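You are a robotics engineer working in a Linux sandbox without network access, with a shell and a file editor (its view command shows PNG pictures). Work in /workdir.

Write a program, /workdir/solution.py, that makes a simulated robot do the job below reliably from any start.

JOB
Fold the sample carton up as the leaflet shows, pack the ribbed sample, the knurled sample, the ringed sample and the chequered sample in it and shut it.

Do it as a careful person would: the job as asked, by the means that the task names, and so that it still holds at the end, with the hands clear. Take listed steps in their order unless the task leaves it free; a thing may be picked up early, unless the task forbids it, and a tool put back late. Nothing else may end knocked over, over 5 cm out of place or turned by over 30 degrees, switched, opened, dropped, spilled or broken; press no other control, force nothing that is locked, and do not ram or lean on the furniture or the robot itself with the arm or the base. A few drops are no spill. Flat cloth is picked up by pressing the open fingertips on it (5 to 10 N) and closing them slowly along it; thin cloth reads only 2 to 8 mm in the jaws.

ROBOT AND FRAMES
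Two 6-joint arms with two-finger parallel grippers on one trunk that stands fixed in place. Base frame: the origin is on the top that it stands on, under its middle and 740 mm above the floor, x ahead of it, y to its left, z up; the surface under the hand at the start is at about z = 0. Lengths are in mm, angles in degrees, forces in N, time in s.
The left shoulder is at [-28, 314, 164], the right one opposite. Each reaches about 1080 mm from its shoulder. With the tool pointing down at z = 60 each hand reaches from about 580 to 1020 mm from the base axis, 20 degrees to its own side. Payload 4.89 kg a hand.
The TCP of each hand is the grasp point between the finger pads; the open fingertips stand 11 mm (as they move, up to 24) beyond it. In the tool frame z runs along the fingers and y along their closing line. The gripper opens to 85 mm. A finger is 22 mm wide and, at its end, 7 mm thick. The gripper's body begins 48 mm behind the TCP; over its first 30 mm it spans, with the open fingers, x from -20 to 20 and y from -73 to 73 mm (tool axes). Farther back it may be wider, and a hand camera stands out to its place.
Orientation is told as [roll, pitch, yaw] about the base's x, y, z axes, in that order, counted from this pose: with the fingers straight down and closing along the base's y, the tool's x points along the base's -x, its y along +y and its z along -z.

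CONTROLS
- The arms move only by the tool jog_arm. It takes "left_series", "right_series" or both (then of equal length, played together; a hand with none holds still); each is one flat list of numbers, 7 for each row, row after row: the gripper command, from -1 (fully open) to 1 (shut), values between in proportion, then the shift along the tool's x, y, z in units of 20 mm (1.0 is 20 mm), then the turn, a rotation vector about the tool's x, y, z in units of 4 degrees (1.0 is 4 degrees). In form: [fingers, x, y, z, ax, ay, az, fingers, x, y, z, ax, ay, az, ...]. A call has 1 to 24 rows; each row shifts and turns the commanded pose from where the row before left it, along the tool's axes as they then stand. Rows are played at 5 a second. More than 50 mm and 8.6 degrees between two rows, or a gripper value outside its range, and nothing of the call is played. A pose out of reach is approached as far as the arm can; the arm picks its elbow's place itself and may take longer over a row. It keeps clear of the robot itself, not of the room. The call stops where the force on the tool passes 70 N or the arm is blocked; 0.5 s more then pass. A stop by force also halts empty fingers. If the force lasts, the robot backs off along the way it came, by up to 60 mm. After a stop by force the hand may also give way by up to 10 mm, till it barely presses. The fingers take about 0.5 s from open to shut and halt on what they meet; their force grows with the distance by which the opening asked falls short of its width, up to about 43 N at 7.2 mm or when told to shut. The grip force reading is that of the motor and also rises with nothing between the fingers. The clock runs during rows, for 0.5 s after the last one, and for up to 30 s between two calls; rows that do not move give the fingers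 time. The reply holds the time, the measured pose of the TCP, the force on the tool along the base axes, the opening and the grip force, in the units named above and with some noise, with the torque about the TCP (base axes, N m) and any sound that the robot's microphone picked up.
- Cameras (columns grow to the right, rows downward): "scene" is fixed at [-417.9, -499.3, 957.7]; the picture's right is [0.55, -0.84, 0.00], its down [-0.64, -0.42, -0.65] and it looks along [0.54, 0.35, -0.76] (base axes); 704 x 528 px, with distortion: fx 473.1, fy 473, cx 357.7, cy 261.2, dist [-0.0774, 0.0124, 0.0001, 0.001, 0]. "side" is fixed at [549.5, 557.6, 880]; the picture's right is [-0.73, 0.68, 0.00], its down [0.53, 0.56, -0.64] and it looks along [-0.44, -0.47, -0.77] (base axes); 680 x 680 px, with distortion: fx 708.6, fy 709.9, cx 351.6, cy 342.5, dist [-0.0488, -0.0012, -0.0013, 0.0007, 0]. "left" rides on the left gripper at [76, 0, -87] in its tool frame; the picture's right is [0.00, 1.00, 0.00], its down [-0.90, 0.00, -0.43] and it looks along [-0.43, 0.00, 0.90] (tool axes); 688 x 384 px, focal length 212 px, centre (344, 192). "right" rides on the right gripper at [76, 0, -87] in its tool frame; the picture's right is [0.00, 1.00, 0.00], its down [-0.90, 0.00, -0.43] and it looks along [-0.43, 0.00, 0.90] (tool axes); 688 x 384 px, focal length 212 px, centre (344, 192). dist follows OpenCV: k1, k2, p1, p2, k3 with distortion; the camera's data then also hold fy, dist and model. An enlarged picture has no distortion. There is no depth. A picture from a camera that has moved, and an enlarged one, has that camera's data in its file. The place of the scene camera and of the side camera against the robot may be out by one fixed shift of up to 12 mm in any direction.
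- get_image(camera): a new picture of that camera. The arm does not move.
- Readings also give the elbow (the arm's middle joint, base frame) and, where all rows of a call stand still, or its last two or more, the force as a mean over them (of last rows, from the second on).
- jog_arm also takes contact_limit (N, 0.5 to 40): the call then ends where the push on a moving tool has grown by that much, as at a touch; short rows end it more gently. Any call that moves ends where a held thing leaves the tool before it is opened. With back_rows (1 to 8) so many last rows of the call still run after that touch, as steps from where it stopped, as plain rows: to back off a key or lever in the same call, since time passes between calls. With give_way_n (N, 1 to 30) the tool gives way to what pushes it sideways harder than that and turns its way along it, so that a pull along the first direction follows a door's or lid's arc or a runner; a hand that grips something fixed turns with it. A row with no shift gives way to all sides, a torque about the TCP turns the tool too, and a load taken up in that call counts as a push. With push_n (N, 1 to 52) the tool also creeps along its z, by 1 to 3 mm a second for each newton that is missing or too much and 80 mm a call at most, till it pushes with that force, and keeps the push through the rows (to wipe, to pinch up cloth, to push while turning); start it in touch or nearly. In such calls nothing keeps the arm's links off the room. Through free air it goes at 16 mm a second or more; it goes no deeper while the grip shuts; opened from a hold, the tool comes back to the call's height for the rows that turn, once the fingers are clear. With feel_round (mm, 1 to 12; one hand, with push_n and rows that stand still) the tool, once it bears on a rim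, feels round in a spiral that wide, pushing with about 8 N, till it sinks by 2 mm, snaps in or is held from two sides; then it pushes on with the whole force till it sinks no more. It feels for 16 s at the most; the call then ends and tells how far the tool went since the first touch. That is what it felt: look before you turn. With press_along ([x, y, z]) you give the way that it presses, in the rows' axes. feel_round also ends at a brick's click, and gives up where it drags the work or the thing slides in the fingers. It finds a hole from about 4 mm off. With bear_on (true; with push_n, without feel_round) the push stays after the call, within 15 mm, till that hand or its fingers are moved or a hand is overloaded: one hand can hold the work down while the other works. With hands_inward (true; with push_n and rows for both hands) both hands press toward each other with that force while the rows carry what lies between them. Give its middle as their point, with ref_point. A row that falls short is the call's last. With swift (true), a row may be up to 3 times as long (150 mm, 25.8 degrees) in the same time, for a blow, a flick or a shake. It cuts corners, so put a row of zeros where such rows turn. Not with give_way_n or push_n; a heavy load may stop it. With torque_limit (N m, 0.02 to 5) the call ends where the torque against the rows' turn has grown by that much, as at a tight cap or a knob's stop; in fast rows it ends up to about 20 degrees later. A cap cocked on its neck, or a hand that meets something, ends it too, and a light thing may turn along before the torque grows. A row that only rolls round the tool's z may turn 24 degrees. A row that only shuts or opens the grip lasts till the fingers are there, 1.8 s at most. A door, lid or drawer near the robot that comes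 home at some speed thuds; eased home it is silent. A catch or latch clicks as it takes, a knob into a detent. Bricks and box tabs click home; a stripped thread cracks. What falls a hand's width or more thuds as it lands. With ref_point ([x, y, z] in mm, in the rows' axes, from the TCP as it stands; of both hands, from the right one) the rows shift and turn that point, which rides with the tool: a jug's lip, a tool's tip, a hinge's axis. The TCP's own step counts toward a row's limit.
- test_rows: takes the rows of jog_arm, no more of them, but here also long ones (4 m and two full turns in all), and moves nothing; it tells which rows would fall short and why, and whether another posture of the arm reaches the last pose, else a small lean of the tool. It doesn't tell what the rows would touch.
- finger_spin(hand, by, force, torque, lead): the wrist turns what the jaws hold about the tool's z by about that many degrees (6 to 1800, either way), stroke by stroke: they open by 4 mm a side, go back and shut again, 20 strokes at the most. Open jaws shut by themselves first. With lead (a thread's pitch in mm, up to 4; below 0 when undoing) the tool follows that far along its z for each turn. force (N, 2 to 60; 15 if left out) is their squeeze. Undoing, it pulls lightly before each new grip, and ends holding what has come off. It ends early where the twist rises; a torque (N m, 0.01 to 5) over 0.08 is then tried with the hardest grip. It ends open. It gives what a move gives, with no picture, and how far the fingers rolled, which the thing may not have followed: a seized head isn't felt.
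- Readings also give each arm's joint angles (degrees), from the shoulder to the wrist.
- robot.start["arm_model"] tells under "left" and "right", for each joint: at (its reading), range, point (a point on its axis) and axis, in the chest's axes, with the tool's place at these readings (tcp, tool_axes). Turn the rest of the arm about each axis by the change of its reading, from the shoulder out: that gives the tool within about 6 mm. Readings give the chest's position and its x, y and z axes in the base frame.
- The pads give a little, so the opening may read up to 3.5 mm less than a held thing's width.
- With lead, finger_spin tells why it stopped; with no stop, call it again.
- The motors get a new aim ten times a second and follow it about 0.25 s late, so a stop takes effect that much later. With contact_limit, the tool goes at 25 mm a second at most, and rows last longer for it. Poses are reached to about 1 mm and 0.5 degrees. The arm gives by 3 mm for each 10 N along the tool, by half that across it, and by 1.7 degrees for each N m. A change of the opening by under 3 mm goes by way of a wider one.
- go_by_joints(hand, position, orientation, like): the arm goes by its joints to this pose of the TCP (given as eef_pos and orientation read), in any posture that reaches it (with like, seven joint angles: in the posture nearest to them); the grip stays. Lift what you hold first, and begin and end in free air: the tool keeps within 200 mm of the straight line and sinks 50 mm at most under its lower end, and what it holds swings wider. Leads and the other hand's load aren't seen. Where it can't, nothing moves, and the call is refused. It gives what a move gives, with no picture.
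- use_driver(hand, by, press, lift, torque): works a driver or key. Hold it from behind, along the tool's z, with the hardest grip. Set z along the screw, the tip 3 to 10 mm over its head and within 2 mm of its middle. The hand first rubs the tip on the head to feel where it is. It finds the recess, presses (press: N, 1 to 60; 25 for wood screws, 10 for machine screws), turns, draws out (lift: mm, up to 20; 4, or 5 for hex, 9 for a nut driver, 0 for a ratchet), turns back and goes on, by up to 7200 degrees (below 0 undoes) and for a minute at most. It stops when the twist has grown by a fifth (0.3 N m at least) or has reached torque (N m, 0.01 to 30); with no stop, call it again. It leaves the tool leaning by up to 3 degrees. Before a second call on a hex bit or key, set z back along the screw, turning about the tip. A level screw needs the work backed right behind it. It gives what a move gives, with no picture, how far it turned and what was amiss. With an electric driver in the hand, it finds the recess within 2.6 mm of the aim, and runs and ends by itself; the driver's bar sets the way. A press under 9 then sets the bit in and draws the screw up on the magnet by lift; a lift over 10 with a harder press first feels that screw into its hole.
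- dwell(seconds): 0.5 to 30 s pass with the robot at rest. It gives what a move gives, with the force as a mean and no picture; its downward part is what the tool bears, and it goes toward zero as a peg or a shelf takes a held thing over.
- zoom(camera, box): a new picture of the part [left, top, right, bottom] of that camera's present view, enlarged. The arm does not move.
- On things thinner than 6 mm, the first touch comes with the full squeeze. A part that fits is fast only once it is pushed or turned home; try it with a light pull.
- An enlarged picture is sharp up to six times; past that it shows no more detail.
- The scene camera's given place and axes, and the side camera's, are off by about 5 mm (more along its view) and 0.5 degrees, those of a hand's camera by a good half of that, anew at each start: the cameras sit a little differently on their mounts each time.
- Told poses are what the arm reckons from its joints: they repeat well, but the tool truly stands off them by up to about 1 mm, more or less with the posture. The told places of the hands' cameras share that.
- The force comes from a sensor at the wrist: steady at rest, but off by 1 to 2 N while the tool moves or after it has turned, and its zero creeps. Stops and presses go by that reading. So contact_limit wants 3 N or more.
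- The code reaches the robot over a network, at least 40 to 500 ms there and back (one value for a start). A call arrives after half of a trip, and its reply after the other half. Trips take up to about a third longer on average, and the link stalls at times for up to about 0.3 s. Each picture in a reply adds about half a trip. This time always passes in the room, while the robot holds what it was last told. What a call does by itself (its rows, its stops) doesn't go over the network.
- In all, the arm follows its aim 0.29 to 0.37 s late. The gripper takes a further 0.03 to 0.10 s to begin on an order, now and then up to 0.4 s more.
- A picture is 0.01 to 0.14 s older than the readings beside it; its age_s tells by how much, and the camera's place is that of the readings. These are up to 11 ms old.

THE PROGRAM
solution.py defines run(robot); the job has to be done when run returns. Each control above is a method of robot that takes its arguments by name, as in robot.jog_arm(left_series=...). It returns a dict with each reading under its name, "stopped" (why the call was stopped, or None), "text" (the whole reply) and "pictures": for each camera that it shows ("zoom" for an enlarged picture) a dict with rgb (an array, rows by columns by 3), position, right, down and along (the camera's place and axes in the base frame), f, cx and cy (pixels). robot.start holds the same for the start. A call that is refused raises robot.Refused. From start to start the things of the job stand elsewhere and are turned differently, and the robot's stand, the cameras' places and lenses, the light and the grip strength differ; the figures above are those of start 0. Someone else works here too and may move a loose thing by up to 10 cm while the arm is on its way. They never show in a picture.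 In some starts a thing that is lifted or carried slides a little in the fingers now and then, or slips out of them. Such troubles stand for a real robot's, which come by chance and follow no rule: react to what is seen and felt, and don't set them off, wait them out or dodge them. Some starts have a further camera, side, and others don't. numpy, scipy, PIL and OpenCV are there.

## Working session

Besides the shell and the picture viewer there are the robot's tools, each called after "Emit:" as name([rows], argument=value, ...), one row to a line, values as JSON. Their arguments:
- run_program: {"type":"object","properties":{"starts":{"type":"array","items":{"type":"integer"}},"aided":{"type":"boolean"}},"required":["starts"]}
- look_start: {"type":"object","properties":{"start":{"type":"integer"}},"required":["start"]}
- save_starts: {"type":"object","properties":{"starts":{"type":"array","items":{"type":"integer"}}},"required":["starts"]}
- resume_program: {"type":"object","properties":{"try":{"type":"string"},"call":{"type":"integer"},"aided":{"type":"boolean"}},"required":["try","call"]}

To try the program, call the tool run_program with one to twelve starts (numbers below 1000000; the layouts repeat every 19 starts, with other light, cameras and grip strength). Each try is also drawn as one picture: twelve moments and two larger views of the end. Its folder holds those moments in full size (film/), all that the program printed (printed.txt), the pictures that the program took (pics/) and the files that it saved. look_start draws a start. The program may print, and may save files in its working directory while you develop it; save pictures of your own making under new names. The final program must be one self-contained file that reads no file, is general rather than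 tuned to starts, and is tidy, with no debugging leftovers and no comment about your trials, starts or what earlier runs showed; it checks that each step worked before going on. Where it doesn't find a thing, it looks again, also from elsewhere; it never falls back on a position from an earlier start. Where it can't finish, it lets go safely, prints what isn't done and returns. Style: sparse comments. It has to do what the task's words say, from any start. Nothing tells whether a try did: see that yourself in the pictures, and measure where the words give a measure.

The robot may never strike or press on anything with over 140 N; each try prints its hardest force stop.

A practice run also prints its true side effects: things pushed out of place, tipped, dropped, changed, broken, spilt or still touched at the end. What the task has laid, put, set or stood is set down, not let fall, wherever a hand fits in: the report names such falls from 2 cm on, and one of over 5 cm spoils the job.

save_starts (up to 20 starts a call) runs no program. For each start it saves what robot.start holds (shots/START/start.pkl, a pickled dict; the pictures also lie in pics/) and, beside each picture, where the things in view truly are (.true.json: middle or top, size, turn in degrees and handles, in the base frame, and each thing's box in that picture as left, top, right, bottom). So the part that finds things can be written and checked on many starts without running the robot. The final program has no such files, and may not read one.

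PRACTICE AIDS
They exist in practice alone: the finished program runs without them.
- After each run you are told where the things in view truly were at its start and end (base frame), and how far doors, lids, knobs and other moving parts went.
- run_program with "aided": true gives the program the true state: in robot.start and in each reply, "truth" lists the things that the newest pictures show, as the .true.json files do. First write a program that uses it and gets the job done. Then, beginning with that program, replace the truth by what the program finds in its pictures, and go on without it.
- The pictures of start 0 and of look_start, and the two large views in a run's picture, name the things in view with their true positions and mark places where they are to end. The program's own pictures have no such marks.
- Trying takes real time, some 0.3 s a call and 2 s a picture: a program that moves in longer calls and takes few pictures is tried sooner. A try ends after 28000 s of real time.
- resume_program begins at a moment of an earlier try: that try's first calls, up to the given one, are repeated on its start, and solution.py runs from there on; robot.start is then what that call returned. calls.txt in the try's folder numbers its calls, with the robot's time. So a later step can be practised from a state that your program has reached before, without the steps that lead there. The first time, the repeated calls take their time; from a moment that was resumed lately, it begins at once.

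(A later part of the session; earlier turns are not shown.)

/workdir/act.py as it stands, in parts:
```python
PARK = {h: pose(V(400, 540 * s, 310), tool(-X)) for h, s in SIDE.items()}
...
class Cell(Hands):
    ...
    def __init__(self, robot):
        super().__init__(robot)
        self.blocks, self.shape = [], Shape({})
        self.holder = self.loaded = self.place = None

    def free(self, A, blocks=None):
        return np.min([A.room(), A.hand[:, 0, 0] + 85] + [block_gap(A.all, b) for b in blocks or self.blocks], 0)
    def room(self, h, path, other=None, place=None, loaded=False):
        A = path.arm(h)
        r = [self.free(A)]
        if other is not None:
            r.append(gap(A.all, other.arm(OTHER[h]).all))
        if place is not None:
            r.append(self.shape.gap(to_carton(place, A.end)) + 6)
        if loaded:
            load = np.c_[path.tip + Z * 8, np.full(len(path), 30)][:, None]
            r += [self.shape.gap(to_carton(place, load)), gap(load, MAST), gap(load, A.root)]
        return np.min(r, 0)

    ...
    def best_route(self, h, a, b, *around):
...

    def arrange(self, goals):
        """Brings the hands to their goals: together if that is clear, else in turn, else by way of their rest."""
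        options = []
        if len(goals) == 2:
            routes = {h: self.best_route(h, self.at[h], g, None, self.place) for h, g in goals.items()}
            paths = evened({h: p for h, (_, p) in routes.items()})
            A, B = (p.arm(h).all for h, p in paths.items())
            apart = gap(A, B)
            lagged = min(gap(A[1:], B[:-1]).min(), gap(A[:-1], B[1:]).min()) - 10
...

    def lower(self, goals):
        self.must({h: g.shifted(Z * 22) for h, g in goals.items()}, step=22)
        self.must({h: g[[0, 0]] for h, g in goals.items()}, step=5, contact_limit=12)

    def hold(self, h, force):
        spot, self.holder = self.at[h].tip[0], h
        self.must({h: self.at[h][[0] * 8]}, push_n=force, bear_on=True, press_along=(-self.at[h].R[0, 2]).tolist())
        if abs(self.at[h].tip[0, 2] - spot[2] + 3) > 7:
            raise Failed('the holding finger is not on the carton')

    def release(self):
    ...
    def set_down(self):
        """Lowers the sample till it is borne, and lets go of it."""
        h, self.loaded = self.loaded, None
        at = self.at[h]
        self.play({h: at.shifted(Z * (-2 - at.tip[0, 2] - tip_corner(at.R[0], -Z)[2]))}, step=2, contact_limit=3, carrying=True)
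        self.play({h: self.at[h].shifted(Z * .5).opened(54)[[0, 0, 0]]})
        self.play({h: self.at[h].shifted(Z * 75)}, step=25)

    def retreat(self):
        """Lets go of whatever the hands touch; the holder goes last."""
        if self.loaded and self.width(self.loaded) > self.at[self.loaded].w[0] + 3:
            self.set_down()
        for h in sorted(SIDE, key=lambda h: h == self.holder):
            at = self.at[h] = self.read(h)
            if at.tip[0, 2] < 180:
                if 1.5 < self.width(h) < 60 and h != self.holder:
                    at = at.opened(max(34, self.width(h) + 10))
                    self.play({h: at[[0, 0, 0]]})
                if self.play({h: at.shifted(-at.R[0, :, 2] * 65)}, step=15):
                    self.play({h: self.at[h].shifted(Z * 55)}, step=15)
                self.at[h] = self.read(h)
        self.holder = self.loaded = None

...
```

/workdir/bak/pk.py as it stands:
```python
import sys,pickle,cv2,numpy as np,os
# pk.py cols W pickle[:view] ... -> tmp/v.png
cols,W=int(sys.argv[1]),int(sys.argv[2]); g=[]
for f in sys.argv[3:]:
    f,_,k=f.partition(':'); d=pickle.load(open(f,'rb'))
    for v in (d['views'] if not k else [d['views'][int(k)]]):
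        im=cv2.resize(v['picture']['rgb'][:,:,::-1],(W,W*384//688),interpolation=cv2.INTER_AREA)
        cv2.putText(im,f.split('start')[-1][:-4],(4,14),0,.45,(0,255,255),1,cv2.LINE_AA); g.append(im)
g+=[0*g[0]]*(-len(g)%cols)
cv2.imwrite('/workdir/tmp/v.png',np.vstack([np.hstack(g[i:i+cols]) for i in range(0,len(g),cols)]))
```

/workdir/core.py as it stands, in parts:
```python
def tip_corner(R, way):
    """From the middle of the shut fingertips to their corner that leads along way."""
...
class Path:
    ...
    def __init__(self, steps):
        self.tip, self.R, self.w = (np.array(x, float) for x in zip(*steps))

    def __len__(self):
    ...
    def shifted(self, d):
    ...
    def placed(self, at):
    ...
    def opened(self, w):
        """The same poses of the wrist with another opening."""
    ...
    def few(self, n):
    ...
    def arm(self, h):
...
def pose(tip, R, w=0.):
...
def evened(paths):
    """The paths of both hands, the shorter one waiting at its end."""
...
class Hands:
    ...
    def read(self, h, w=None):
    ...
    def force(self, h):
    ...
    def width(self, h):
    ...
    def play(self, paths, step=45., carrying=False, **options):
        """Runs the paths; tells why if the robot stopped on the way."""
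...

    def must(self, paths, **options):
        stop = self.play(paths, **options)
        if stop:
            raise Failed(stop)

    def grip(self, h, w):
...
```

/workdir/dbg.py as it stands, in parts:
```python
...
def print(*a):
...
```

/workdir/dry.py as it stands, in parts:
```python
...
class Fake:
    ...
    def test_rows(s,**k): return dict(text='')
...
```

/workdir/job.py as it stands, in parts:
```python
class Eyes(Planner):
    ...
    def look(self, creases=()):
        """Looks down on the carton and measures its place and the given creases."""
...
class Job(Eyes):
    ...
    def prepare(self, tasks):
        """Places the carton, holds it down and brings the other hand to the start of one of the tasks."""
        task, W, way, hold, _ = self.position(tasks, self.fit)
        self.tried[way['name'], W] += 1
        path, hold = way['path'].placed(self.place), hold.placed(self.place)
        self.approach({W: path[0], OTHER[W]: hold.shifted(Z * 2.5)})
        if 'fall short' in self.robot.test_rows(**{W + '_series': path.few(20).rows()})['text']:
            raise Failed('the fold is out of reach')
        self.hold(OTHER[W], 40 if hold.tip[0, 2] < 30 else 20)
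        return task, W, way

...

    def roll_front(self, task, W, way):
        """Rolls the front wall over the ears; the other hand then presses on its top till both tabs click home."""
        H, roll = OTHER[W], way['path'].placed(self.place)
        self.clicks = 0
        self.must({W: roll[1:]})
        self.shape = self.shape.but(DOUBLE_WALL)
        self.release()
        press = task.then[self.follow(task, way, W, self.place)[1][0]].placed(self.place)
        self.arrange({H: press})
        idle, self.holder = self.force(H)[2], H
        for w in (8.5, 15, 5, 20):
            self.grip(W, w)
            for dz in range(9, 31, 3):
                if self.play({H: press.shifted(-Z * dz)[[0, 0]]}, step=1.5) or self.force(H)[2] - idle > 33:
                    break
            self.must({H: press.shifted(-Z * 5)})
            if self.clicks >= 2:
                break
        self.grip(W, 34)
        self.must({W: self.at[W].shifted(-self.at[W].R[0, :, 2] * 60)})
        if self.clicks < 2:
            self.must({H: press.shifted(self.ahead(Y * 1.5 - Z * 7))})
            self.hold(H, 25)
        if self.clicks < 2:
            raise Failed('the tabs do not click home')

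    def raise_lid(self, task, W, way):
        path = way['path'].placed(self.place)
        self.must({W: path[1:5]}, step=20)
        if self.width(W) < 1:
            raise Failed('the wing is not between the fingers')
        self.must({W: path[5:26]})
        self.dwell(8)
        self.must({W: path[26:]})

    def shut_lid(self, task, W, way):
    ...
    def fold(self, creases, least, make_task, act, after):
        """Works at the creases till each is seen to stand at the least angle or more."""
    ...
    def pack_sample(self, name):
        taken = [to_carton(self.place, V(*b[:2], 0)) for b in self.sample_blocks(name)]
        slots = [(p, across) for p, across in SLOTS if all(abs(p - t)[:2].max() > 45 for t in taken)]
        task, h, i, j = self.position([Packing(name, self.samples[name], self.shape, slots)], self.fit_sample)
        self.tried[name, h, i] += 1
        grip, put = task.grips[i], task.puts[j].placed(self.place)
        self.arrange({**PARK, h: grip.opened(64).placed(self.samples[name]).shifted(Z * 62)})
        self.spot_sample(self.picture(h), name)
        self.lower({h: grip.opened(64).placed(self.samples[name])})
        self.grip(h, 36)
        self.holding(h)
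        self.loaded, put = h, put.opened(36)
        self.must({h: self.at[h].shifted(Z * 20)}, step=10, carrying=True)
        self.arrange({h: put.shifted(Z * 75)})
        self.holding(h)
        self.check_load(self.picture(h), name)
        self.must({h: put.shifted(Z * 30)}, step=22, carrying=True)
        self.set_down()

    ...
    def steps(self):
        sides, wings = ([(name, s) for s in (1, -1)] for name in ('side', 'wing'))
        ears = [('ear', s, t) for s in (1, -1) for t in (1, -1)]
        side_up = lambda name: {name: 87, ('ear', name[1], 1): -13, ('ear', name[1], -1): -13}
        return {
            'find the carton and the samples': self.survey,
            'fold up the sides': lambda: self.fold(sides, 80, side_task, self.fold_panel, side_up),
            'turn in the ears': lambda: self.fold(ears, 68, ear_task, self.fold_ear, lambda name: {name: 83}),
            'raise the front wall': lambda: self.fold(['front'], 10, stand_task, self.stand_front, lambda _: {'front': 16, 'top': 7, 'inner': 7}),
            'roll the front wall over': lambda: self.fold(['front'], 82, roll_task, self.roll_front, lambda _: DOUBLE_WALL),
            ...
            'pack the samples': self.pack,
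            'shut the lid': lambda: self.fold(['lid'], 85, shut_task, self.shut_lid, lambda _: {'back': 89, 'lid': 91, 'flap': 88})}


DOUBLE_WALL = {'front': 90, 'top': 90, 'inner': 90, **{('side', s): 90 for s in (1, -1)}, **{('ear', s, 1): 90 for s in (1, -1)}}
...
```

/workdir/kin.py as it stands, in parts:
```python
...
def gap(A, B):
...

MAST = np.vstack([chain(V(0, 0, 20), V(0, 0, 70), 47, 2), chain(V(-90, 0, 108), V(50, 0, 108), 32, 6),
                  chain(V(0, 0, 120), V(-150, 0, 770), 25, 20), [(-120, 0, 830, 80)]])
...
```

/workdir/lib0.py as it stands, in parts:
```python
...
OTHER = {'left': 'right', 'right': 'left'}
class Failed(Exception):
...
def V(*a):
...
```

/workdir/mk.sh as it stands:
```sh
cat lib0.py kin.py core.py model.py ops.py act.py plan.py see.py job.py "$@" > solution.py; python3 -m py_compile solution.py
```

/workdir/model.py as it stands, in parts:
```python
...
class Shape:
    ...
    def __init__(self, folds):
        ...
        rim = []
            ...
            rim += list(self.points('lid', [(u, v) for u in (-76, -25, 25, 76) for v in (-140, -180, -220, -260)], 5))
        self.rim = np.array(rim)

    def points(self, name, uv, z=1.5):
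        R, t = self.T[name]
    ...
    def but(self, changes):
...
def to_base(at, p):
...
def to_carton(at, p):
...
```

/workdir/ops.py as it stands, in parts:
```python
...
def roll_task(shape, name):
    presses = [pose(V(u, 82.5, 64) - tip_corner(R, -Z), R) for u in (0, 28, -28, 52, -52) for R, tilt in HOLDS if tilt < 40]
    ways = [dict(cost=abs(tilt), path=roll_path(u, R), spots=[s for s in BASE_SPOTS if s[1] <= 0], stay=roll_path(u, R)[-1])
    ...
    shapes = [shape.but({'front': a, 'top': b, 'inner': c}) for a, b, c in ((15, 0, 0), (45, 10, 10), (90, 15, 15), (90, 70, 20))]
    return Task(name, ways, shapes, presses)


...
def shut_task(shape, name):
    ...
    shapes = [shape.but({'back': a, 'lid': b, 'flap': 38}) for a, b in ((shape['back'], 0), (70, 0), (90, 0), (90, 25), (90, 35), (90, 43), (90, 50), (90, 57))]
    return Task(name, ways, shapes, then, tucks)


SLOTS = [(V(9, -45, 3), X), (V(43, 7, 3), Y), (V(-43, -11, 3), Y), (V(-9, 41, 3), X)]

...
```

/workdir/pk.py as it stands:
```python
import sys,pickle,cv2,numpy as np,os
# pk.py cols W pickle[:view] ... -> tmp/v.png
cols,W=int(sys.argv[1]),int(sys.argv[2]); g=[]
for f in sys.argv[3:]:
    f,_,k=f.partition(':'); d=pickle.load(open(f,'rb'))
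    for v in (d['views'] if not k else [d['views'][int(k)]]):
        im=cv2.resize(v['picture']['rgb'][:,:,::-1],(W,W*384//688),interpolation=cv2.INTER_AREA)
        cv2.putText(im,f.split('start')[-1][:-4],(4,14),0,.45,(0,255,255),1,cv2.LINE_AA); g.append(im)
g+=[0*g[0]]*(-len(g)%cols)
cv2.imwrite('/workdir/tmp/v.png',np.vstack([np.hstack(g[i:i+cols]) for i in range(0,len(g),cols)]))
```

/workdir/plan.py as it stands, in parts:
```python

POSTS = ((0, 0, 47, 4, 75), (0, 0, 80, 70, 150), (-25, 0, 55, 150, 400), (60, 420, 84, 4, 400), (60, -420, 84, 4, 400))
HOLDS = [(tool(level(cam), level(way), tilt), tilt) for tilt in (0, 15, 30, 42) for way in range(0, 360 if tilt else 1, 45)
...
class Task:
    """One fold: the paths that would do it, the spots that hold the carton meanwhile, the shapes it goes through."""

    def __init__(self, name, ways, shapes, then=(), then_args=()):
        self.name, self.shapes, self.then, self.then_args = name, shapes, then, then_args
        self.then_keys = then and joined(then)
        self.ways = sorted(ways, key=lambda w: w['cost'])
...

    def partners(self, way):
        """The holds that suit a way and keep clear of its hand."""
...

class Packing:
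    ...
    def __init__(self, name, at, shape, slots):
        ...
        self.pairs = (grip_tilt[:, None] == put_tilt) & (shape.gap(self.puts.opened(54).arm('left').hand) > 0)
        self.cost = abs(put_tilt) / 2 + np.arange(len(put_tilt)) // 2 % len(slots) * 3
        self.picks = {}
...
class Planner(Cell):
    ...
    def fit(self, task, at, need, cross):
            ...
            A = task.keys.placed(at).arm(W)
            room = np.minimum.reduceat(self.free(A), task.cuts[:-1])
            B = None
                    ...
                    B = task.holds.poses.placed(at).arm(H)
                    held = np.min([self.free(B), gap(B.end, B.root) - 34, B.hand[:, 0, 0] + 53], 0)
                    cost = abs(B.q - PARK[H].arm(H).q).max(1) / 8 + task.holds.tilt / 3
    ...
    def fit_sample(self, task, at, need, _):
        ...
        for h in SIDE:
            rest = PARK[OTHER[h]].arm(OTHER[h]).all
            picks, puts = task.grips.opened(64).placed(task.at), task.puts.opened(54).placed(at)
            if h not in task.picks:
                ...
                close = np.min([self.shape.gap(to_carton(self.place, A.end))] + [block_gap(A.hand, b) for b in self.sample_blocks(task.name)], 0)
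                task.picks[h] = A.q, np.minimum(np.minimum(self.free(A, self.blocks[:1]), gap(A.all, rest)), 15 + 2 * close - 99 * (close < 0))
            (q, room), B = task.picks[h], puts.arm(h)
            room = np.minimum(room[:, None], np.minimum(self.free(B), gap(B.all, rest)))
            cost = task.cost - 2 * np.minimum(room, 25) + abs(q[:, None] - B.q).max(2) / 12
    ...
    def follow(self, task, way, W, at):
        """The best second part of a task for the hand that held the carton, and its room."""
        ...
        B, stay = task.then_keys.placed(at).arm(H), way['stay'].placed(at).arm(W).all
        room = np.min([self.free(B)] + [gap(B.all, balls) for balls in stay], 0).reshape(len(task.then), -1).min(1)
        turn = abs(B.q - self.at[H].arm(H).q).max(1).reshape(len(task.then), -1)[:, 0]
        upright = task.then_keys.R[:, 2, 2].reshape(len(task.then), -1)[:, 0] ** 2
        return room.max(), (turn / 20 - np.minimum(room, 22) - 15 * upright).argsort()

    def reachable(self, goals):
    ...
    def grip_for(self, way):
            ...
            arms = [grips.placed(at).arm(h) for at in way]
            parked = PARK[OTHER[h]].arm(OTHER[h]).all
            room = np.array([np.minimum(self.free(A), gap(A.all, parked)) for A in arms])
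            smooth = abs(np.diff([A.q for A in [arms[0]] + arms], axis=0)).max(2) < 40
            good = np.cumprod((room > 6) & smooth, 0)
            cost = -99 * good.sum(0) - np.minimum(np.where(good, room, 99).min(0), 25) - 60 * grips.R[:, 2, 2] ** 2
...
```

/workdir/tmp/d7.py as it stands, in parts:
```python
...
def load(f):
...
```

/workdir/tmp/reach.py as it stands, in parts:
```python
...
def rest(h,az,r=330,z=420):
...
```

```bash
cd /workdir && mkdir -p bak2 && cp lib0.py kin.py core.py model.py ops.py act.py plan.py see.py job.py aid.py dbg.py bak2/ && python3 - <<'EOF'
import re
def sub(f, a, b, n=1):
    s = open(f).read(); assert s.count(a) >= 1, (f, a); open(f, 'w').write(s.replace(a, b) if n == 0 else s.replace(a, b, n))

# core: empty paths, row test
sub('core.py', """        self.tip, self.R, self.w = (np.array(x, float) for x in zip(*steps))
""", """        steps = list(steps)
        if not steps:
            raise Failed('the fingers find no room')
        self.tip, self.R, self.w = (np.array(x, float) for x in zip(*steps))
""")
sub('core.py', """    def must(self, paths, **options):""", """    def possible(self, paths):
        rows = {h + '_series': p.few(25).rows() for h, p in paths.items()}
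        try:
            return 'fall short' not in self.robot.test_rows(**rows)['text']
        except self.robot.Refused:
            return True

    def must(self, paths, **options):""")

# model: tall rim
sub('model.py', """        self.rim = np.array(rim)
""", """        self.rim = np.array(rim)
        self.tall = self.rim[self.rim[:, 2] > 85][::2]
""")

# act
sub('act.py', """            r.append(gap(A.all, other.arm(OTHER[h]).all))
        if place is not None:
            r.append(self.shape.gap(to_carton(place, A.end)) + 6)
""", """            r.append(apart(A, other.arm(OTHER[h])) - self.wary)
        if place is not None:
            r.append(self.shape.gap(to_carton(place, A.all[:, 4:] if len(self.shape.tall) else A.end)) + 6)
""")
sub('act.py', """        self.holder = self.loaded = self.place = None

""", """        self.holder = self.loaded = self.place = self.picked = None
        self.wary = 0

""")
sub('kin.py', """MAST = np.vstack(""", """def apart(A, B):
    \"\"\"Room between the two arms; their thick links want more of it.\"\"\"
    return np.min([gap(A.all, B.all), gap(A.end, B.all[:, :28]) - 12, gap(A.all[:, :28], B.end) - 12], 0)


MAST = np.vstack(""")
s = open('act.py').read()
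a, b = s.index('    def arrange(self'), s.index('    def lower(self')
s = s[:a] + '''    def legs(self, goals):
        """How the hands get to their goals: together if that is clear, else in turn, else by way of their rest."""
        options = []
        if len(goals) == 2:
            routes = {h: self.best_route(h, self.at[h], g, None, self.place, h == self.loaded) for h, g in goals.items()}
            paths = evened({h: p for h, (_, p) in routes.items()})
            A, B = (p.arm(h) for h, p in paths.items())
            level = apart(A, B)
            lagged = min(level.min(), gap(A.all[1:], B.all[:-1]).min(), gap(A.all[:-1], B.all[1:]).min()) - 10 - self.wary
            lagged += max(0, 22 - min(level[0], level[-1]))
            options.append((min(lagged, *(s for s, _ in routes.values())), [paths]))
        moves, known = list(goals.items()), {}
        rests = [r for r in ([], ['left'], ['right'], ['left', 'right'], ['right', 'left']) if {*r} <= {*goals} - {self.loaded}]
        for order in ([(h, PARK[h]) for h in rest] + moves[::k] for rest in rests for k in (1, -1)):
            if options and options[-1][0] >= 8:
                break
            at, steps, score = dict(self.at), [], 99
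            for h, g in order:
                key = id(at[h]), id(g), id(at[OTHER[h]])
                s, path = known[key] = known.get(key) or self.best_route(h, at[h], g, at[OTHER[h]], self.place, h == self.loaded)
                at[h], score = g, min(score, s)
                steps.append({h: path})
            options.append((score, steps))
        score, steps = max(options, key=lambda o: o[0])
        if score < -15 - self.wary:
            raise Failed('there is no clear way for the arms')
        return steps

    def arrange(self, goals):
        """Takes the hands to their goals, with more room each time that the robot finds a leg too tight."""
        try:
            for self.wary in (0, 15, 35):
                if all(self.travel(paths) for paths in self.legs(goals)):
                    return
        finally:
            self.wary = 0
        raise Failed('the arms would not get through')

    def travel(self, paths):
        if not self.possible(paths):
            return False
        stop = self.play({h: p[1:] + p[-1] for h, p in paths.items()}, carrying=bool(self.loaded))
        if stop and 'fell short' in stop:
            reached = {h: np.linalg.norm(p.tip - self.at[h].tip, axis=1).argmin() for h, p in paths.items()}
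            self.play({h: p[reached[h]::-1] for h, p in paths.items()})
        elif stop:
            raise Failed(stop)
        for h in paths:
            self.at[h] = self.read(h)
        return not stop

''' + s[b:]
open('act.py', 'w').write(s)
sub('act.py', "level = apart(A, B)", "abreast = apart(A, B)")
sub('act.py', "min(level.min(), gap", "min(abreast.min(), gap")
sub('act.py', "min(level[0], level[-1])", "min(abreast[0], abreast[-1])")
sub('act.py', "if score < -15 - self.wary:", "if score < -3 - self.wary:")
sub('act.py', "spot[2] + 3) > 7:", "spot[2] + 5) > 10:")
sub('act.py', """        h, self.loaded = self.loaded, None
        at = self.at[h]
        self.play({h: at.shifted(Z * (-2 - at.tip[0, 2] - tip_corner(at.R[0], -Z)[2]))}, step=2, contact_limit=3, carrying=True)
        self.play(""", """        h, at = self.loaded, self.at[self.loaded]
        stop = self.play({h: at.shifted(Z * (-2 - at.tip[0, 2] - tip_corner(at.R[0], -Z)[2]))}, step=2, contact_limit=3, carrying=True)
        if stop and 'fell short' in stop and self.at[h].tip[0, 2] > 20:
            raise Failed('the sample cannot be set down here')
        self.loaded = None
        self.play(""")
sub('act.py', """        if self.loaded and self.width(self.loaded) > self.at[self.loaded].w[0] + 3:
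            self.set_down()
""", """        if self.loaded and self.width(self.loaded) > self.at[self.loaded].w[0] + 3:
            with suppress(Failed):
                self.arrange({self.loaded: self.picked.shifted(Z * 62)})
            self.set_down()
""")

# plan
sub('plan.py', "(60, 420, 84, 4, 400), (60, -420, 84, 4, 400))", "(60, 420, 84, 4, 400), (60, -420, 84, 4, 400),\n         (159, 307, 74, 100, 400))")
sub('plan.py', "def __init__(self, name, ways, shapes, then=(), then_args=()):\n        self.name, self.shapes, self.then, self.then_args = name, shapes, then, then_args\n",
 "def __init__(self, name, ways, shapes, then=(), then_costs=(), then_args=()):\n        self.name, self.shapes, self.then, self.then_costs, self.then_args = name, shapes, then, then_costs, then_args\n        self.tall = np.vstack([s.tall for s in shapes])\n")
sub('plan.py', """    def partners(self, way):""", """    def off_shoulder(self, A, at):
        \"\"\"How far the tall parts of the carton keep off the arm's shoulder and upper arm.\"\"\"
        if not len(self.tall):
            return np.full(len(A.q), 99.)
        return gap(A.root[:, 4:10], np.c_[to_base(at, self.tall), np.full(len(self.tall), 4)])

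    def partners(self, way):""")
sub('plan.py', "room = np.minimum.reduceat(self.free(A), task.cuts[:-1])", "room = np.minimum.reduceat(np.minimum(self.free(A), task.off_shoulder(A, at)), task.cuts[:-1])")
sub('plan.py', "B.hand[:, 0, 0] + 53], 0)", "B.hand[:, 0, 0] + 53, task.off_shoulder(B, at)], 0)")
sub('plan.py', """        room = np.min([self.free(B)] + [gap(B.all, balls) for balls in stay], 0).reshape(len(task.then), -1).min(1)
""", """        room = [self.free(B), task.off_shoulder(B, at)] + [gap(B.all, balls) for balls in stay]
        room = np.min(room, 0).reshape(len(task.then), -1).min(1)
""")
sub('plan.py', """        upright = task.then_keys.R[:, 2, 2].reshape(len(task.then), -1)[:, 0] ** 2
        return room.max(), (turn / 20 - np.minimum(room, 22) - 15 * upright).argsort()
""", """        return room.max(), (turn / 20 - np.minimum(room, 22) + 3 * np.maximum(6 - room, 0) + task.then_costs).argsort()
""")
sub('plan.py', "rest = PARK[OTHER[h]].arm(OTHER[h]).all\n            picks", "rest = PARK[OTHER[h]].arm(OTHER[h])\n            picks")
sub('plan.py', "self.blocks[:1]), gap(A.all, rest))", "self.blocks[:1]), apart(A, rest))")
sub('plan.py', "np.minimum(self.free(B), gap(B.all, rest)))", "np.minimum(self.free(B), apart(B, rest)))")
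sub('plan.py', """            parked = PARK[OTHER[h]].arm(OTHER[h]).all
            room = np.array([np.minimum(self.free(A), gap(A.all, parked)) for A in arms])
""", """            parked = PARK[OTHER[h]].arm(OTHER[h])
            room = np.array([np.min([self.free(A), apart(A, parked), self.shape.gap(to_carton(at, A.root[:, 4:10]))], 0)
                             for A, at in zip(arms, way)])
""")
sub('plan.py', "np.arange(len(put_tilt)) // 2 % len(slots) * 3", "np.arange(len(put_tilt)) // 2 % len(slots) * 3")

# ops
sub('ops.py', """    presses = [pose(V(u, 82.5, 64) - tip_corner(R, -Z), R) for u in""", """    presses = [pose(V(u, 81.5, 64) - tip_corner(R, -Z), R) for u in""")
sub('ops.py', "    return Task(name, ways, shapes, presses)", "    return Task(name, ways, shapes, presses, [45 * abs(p.R[0, 1, 2]) + 8 * abs(p.R[0, 0, 2]) for p in presses])")
sub('ops.py', "    return Task(name, ways, shapes, then, tucks)", "    return Task(name, ways, shapes, then, [-15 * R[2, 2] ** 2 for _, R in tucks], tucks)")
sub('ops.py', "SLOTS = [(V(9, -45, 3), X), (V(43, 7, 3), Y), (V(-43, -11, 3), Y), (V(-9, 41, 3), X)]", "SLOTS = [(V(41, 2, 3), Y), (V(-41, -9, 3), Y), (V(11, -52, 3), X), (V(-11, 45, 3), X)]")

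# job
s = open('job.py').read()
a, b = s.index('    def roll_front(self'), s.index('    def raise_lid(self')
s = s[:a] + '''    def roll_front(self, task, W, way):
        """Rolls the front wall over the ears; the other hand then presses on its top till both tabs click home."""
        H, roll = OTHER[W], way['path'].placed(self.place)
        self.clicks = 0
        self.must({W: roll[1:]})
        self.shape = self.shape.but(DOUBLE_WALL)
        self.release()
        presses, used = [task.then[k].placed(self.place) for k in self.follow(task, way, W, self.place)[1][:40]], []
        for press in presses:
            if self.clicks < 2 and len(used) < 5 and all(abs(press.R - p.R).max() > .1 or abs(press.tip - p.tip).max() > 40 for p in used):
                used.append(press)
                with suppress(Failed):
                    self.arrange({H: press})
                    self.press_wall(W, press)
        self.grip(W, 34)
        self.must({W: self.at[W].shifted(-self.at[W].R[0, :, 2] * 60)})
        self.holder = H
        if self.clicks < 2:
            raise Failed('the tabs do not click home')

    def press_wall(self, W, press):
        H = OTHER[W]
        idle = self.force(H)[2]
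        for w in (8.5, 14):
            self.grip(W, w)
            for dz in range(9, 34, 3):
                stop = self.play({H: press.shifted(-Z * dz)[[0, 0]]}, step=1.5)
                if stop or self.force(H)[2] - idle > (24 if self.clicks >= 2 else 40):
                    break
            self.play({H: press.shifted(-Z * 3)})
            self.grip(W, 8.5)
            if stop or self.clicks >= 2:
                return

''' + s[b:]
s = s.replace("""        if 'fall short' in self.robot.test_rows(**{W + '_series': path.few(20).rows()})['text']:""", """        if not self.possible({W: path}):""")
s = s.replace("""        self.loaded, put = h, put.opened(36)
""", """        self.loaded, self.picked, put = h, self.at[h], put.opened(36)
""")
s = s.replace("self.fold(['lid'], 85,", "self.fold(['lid'], 88,")
open('job.py', 'w').write(s)
EOF
sed -n 1,200p dry.py | head -60; cat drys.sh
```

```text
import sys,pickle,numpy as np,json,glob
import solution as S
from scipy.spatial.transform import Rotation as Rot
R0=np.diag([-1.,1,-1])
class Fake:
    class Refused(Exception): pass
    def __init__(s,i):
        s.start=pickle.load(open(f'shots/{i}/start.pkl','rb')); s.r=dict(s.start); th={}
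        for f in glob.glob(f'shots/{i}/pics/*.true.json'):
            for t in json.load(open(f))['things']: th[t['name']]=t
        s.start['truth']=s.r['truth']=list(th.values()); s.r['stopped']=None
    def jog_arm(s,**k):
        r=dict(s.r); r['stopped']=None
        for h in ('left','right'):
            a=k.get(h+'_series')
            if not a: continue
            p=np.array(r[h+'_eef_pos']); R=Rot.from_euler('xyz',r[h+'_orientation'],degrees=True).as_matrix()@R0; a=np.reshape(a,(-1,7))
            assert len(a)<=24
            for x in a:
                assert np.linalg.norm(x[1:4])<2.5 and np.linalg.norm(x[4:])<2.15
                p=p+R@x[1:4]*20; R=R@Rot.from_rotvec(x[4:]*4,degrees=True).as_matrix()
            w=round((1-x[0])*42.5,1); w={0:2.8,7.5:9.7,36:46 if p[2]<400 and s.job.__dict__.get('packing') else 36}.get(w,w)
            r[h+'_eef_pos']=list(p); r[h+'_orientation']=list(Rot.from_matrix(R@R0).as_euler('xyz',degrees=True)); r[h+'_grip_width']=w
        r['heard']='click, click'; r['text']=''; r['time_s']=round(r['time_s']+.2*max(len(k.get(h+'_series',[])) for h in ('left','right'))/7+.8,1); s.r=r; return r
    def get_image(s,camera): return s.start
    def zoom(s,camera,box): return dict(s.start,pictures={'zoom':s.start['pictures'][camera]})
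    def dwell(s,seconds): s.r['time_s']+=seconds; return s.r
    def test_rows(s,**k): return dict(text='')
S.DRY=True
S.Cell.bear=lambda b,*a:(np.zeros(3),4.)
f=Fake(int(sys.argv[1]))
S.wrap(S.Job,'survey',before=lambda b:setattr(f,'job',b)); S.wrap(S.Job,'pack',before=lambda b:setattr(b,'packing',1),after=lambda b,r:setattr(b,'packing',0))
import os; os.chdir('tmp'); N=sys.argv[1]
job=S.Job(S.Spy(f)); f.job=job; steps=list(job.steps().items()); k0=int(sys.argv[2]) if len(sys.argv)>2 else 0; k1=int(sys.argv[3]) if len(sys.argv)>3 else 99
if k0:
    st,f.r=pickle.load(open(f'dry/{N}_{k0}.pkl','rb')); job.__dict__.update(st)
try:
    for k,(title,step) in list(enumerate(steps))[k0:k1]:
        step(); pickle.dump(({k:v for k,v in job.__dict__.items() if k!='robot'},f.r),open(f'dry/{N}_{k+1}.pkl','wb'))
except S.Failed as e: print('Not done',title,e)
print('END',round(f.r['time_s']))
# drys.sh "layouts" [from [to]]
export OMP_NUM_THREADS=1 OPENBLAS_NUM_THREADS=1
echo $1 | tr ' ' '\n' | timeout 575 xargs -P2 -I{} sh -c "python3 dry.py {} $2 $3 > tmp/dry/{}.txt 2>&1"
for i in $1; do echo "$i: carries $(grep -c 'legs [2-9]\|legs 1[0-9]' tmp/dry/$i.txt) minroom $(grep -o 'room [-0-9]*' tmp/dry/$i.txt | sort -k2 -n | head -1) $(grep -h 'again\|Not done\|Error\|END' tmp/dry/$i.txt | cut -c1-90 | uniq -c | tr -s ' ' | tr '\n' '|')"; done
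```

```bash
cd /workdir && python3 pk.py 2 688 runs/060_start40/d008_stock.pkl runs/060_start40/d020_calib.pkl:0 runs/060_start40/d020_calib.pkl:4
```

```text
(no output)
```

View /workdir/tmp/v.png

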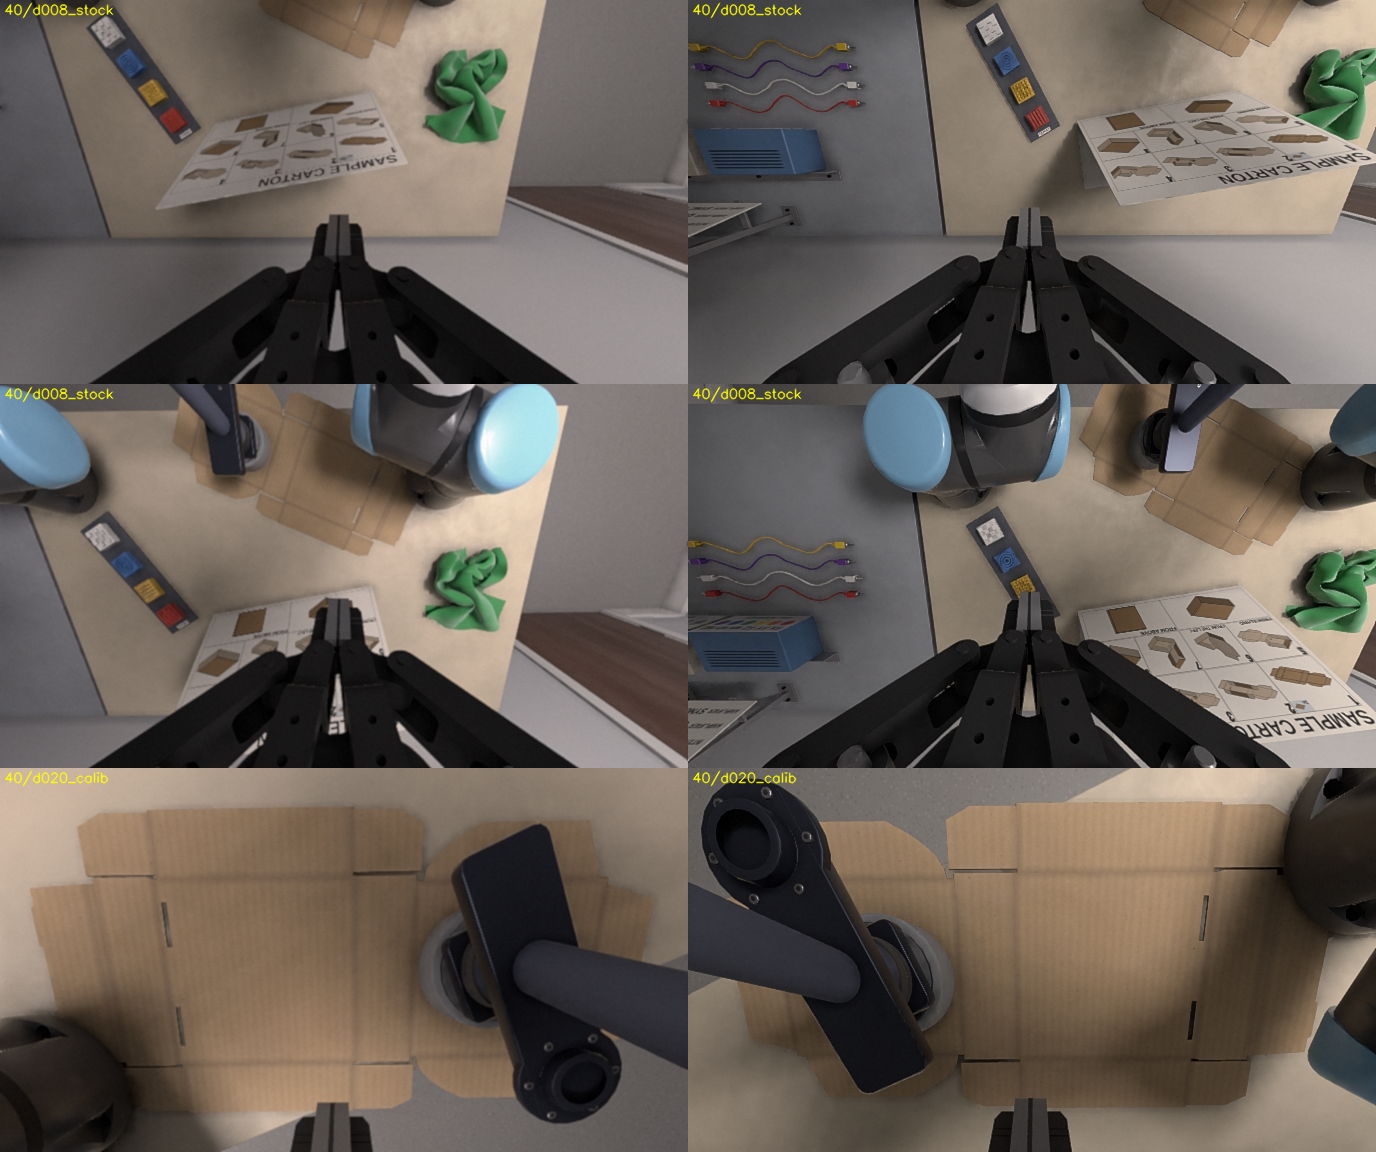

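```bash
cd /workdir && sh mk.sh dbg.py aid.py && mkdir -p drydir/tmp/dry && cp solution.py dry.py drydir/ && ln -sfn /workdir/shots drydir/shots && (cd drydir && export OMP_NUM_THREADS=1 OPENBLAS_NUM_THREADS=1 && nohup sh -c 'for i in 0 1 2 3 4 5 6 7 8 9 10 11 12 13 14 15 16 17 18; do python3 dry.py $i > tmp/dry/$i.txt 2>&1; done' >/dev/null 2>&1 &) ; cd runs/060_start40; python3 ../../pk.py 3 560 d074_look.pkl d089_look.pkl d138_look.pkl d175_look.pkl d194_look.pkl d255_look.pkl d334_look.pkl d350_look.pkl d424_look.pkl d452_look.pkl d078_hover.pkl:0 d209_hover.pkl:0 d436_hover.pkl:0 d353_spot.pkl d359_load.pkl
```

```text
(no output)
```

View /workdir/tmp/v.png

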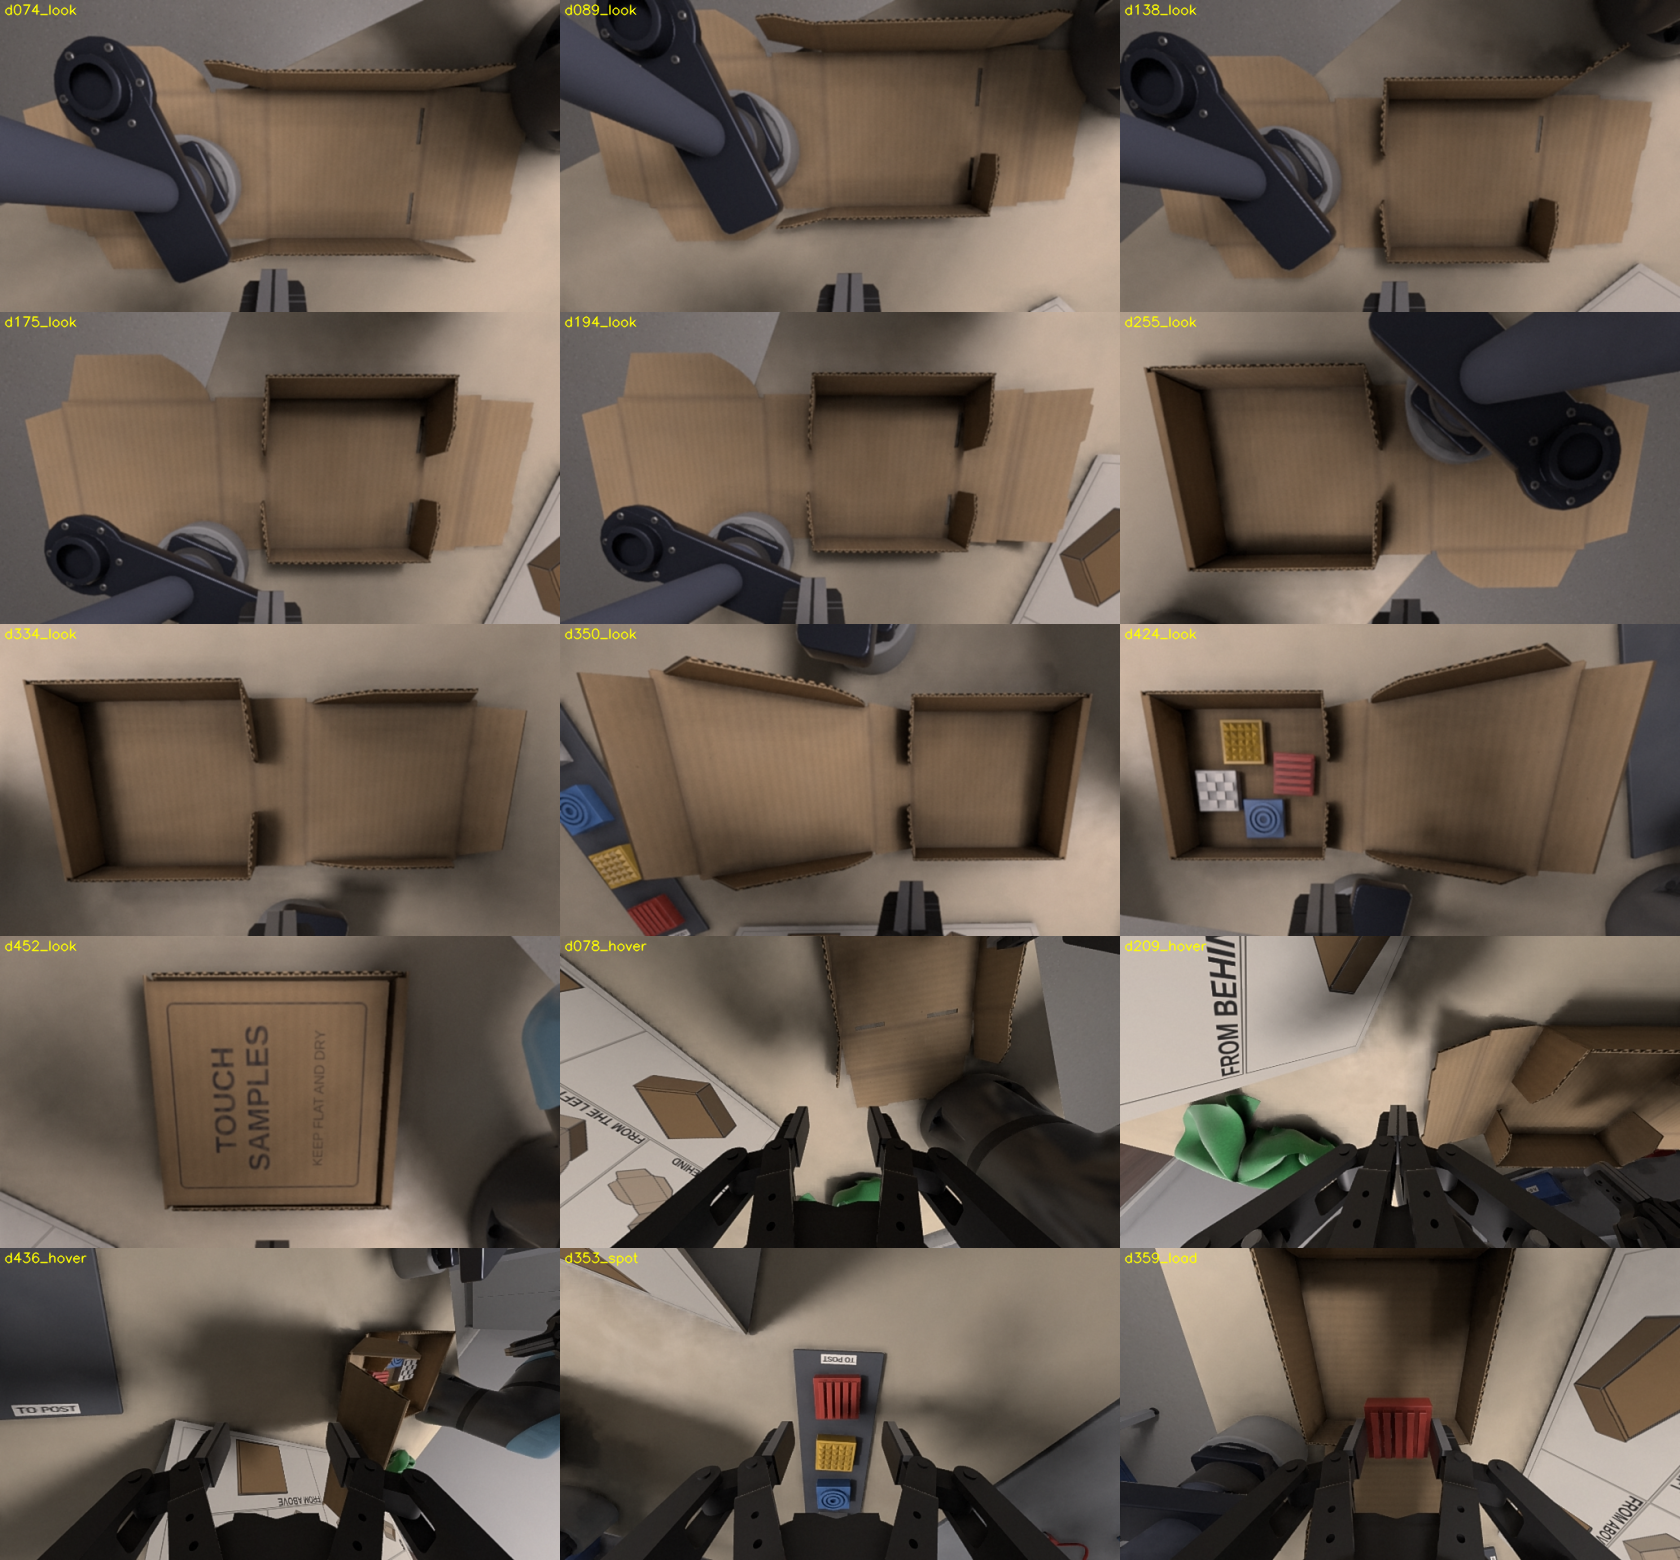

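```bash
cd /workdir && python3 - <<'EOF'
import pickle,glob,numpy as np,cv2,json,random
names=set()
for f in glob.glob('shots/*/pics/*.true.json'):
    for t in json.load(open(f))['things']: names.add(t['name'])
print(sorted(n for n in names if 'carton' not in n))
fs=sorted(glob.glob('runs/060_*/d*look.pkl')); print(len(fs), len(glob.glob('runs/05*/d*look.pkl')))
random.seed(2); g=[]
for f in random.sample(fs,8):
    v=pickle.load(open(f,'rb'))['views'][0]; im=v['picture']['rgb'].astype(np.float32)
    l=np.log(cv2.GaussianBlur(im,(0,0),.8)+4); c=l[...,0]-l[...,2]
    cm=cv2.applyColorMap(np.clip((c+.1)*255,0,255).astype(np.uint8),cv2.COLORMAP_TURBO)
    a=np.ascontiguousarray(v['picture']['rgb'][...,::-1]); cv2.putText(a,f[9:-4],(4,14),0,.5,(0,255,255),1)
    g.append(cv2.resize(np.hstack([a,cm]),None,fx=.6,fy=.6,interpolation=cv2.INTER_AREA))
cv2.imwrite('tmp/v.png',np.vstack([np.hstack(g[i:i+2]) for i in range(0,8,2)]))
d=pickle.load(open(fs[3],'rb')); 
for t in d['views'][0]['truth'][:4]: print(t)
print([ (k,v.get('size')) for k,v in d['known'].items() if 'now' not in v])
EOF
```

```text
['chequered sample', 'knurled sample', 'ribbed sample', 'ringed sample', 'sample board']
330 542
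{'name': 'sample carton', 'centre': [51.0, 160.0, 2.0], 'size': [163.0, 173.0, 3.0], 'yaw': 158.0, 'tilt': 0, 'foot_top_z': [0.0, 3.0]}
{'name': 'ribbed sample', 'centre': [41.0, -248.0, 16.0], 'size': [46.0, 46.0, 18.0], 'yaw': -79.0, 'tilt': 0, 'foot_top_z': [7.0, 25.0]}
{'name': 'sample carton inside', 'top': [50.0, 159.0, 3.0], 'size': [136.0, 136.0], 'yaw': 158.0}
{'name': 'knurled sample', 'centre': [116.0, -237.0, 16.0], 'size': [46.0, 46.0, 18.0], 'yaw': -84.0, 'tilt': 0, 'foot_top_z': [7.0, 25.0]}
[('sample carton', [163.0, 173.0, 3.0]), ('ribbed sample', [46.0, 46.0, 18.0]), ('inside', [136.0, 136.0]), ('knurled sample', [46.0, 46.0, 18.0]), ('ringed sample', [46.0, 46.0, 18.0]), ('chequered sample', [46.0, 46.0, 18.0]), ('leaflet', [420.0, 193.0, 265.0]), ('sample board', [90.0, 316.0, 7.0]), ('backdrop cloth', None)]
```

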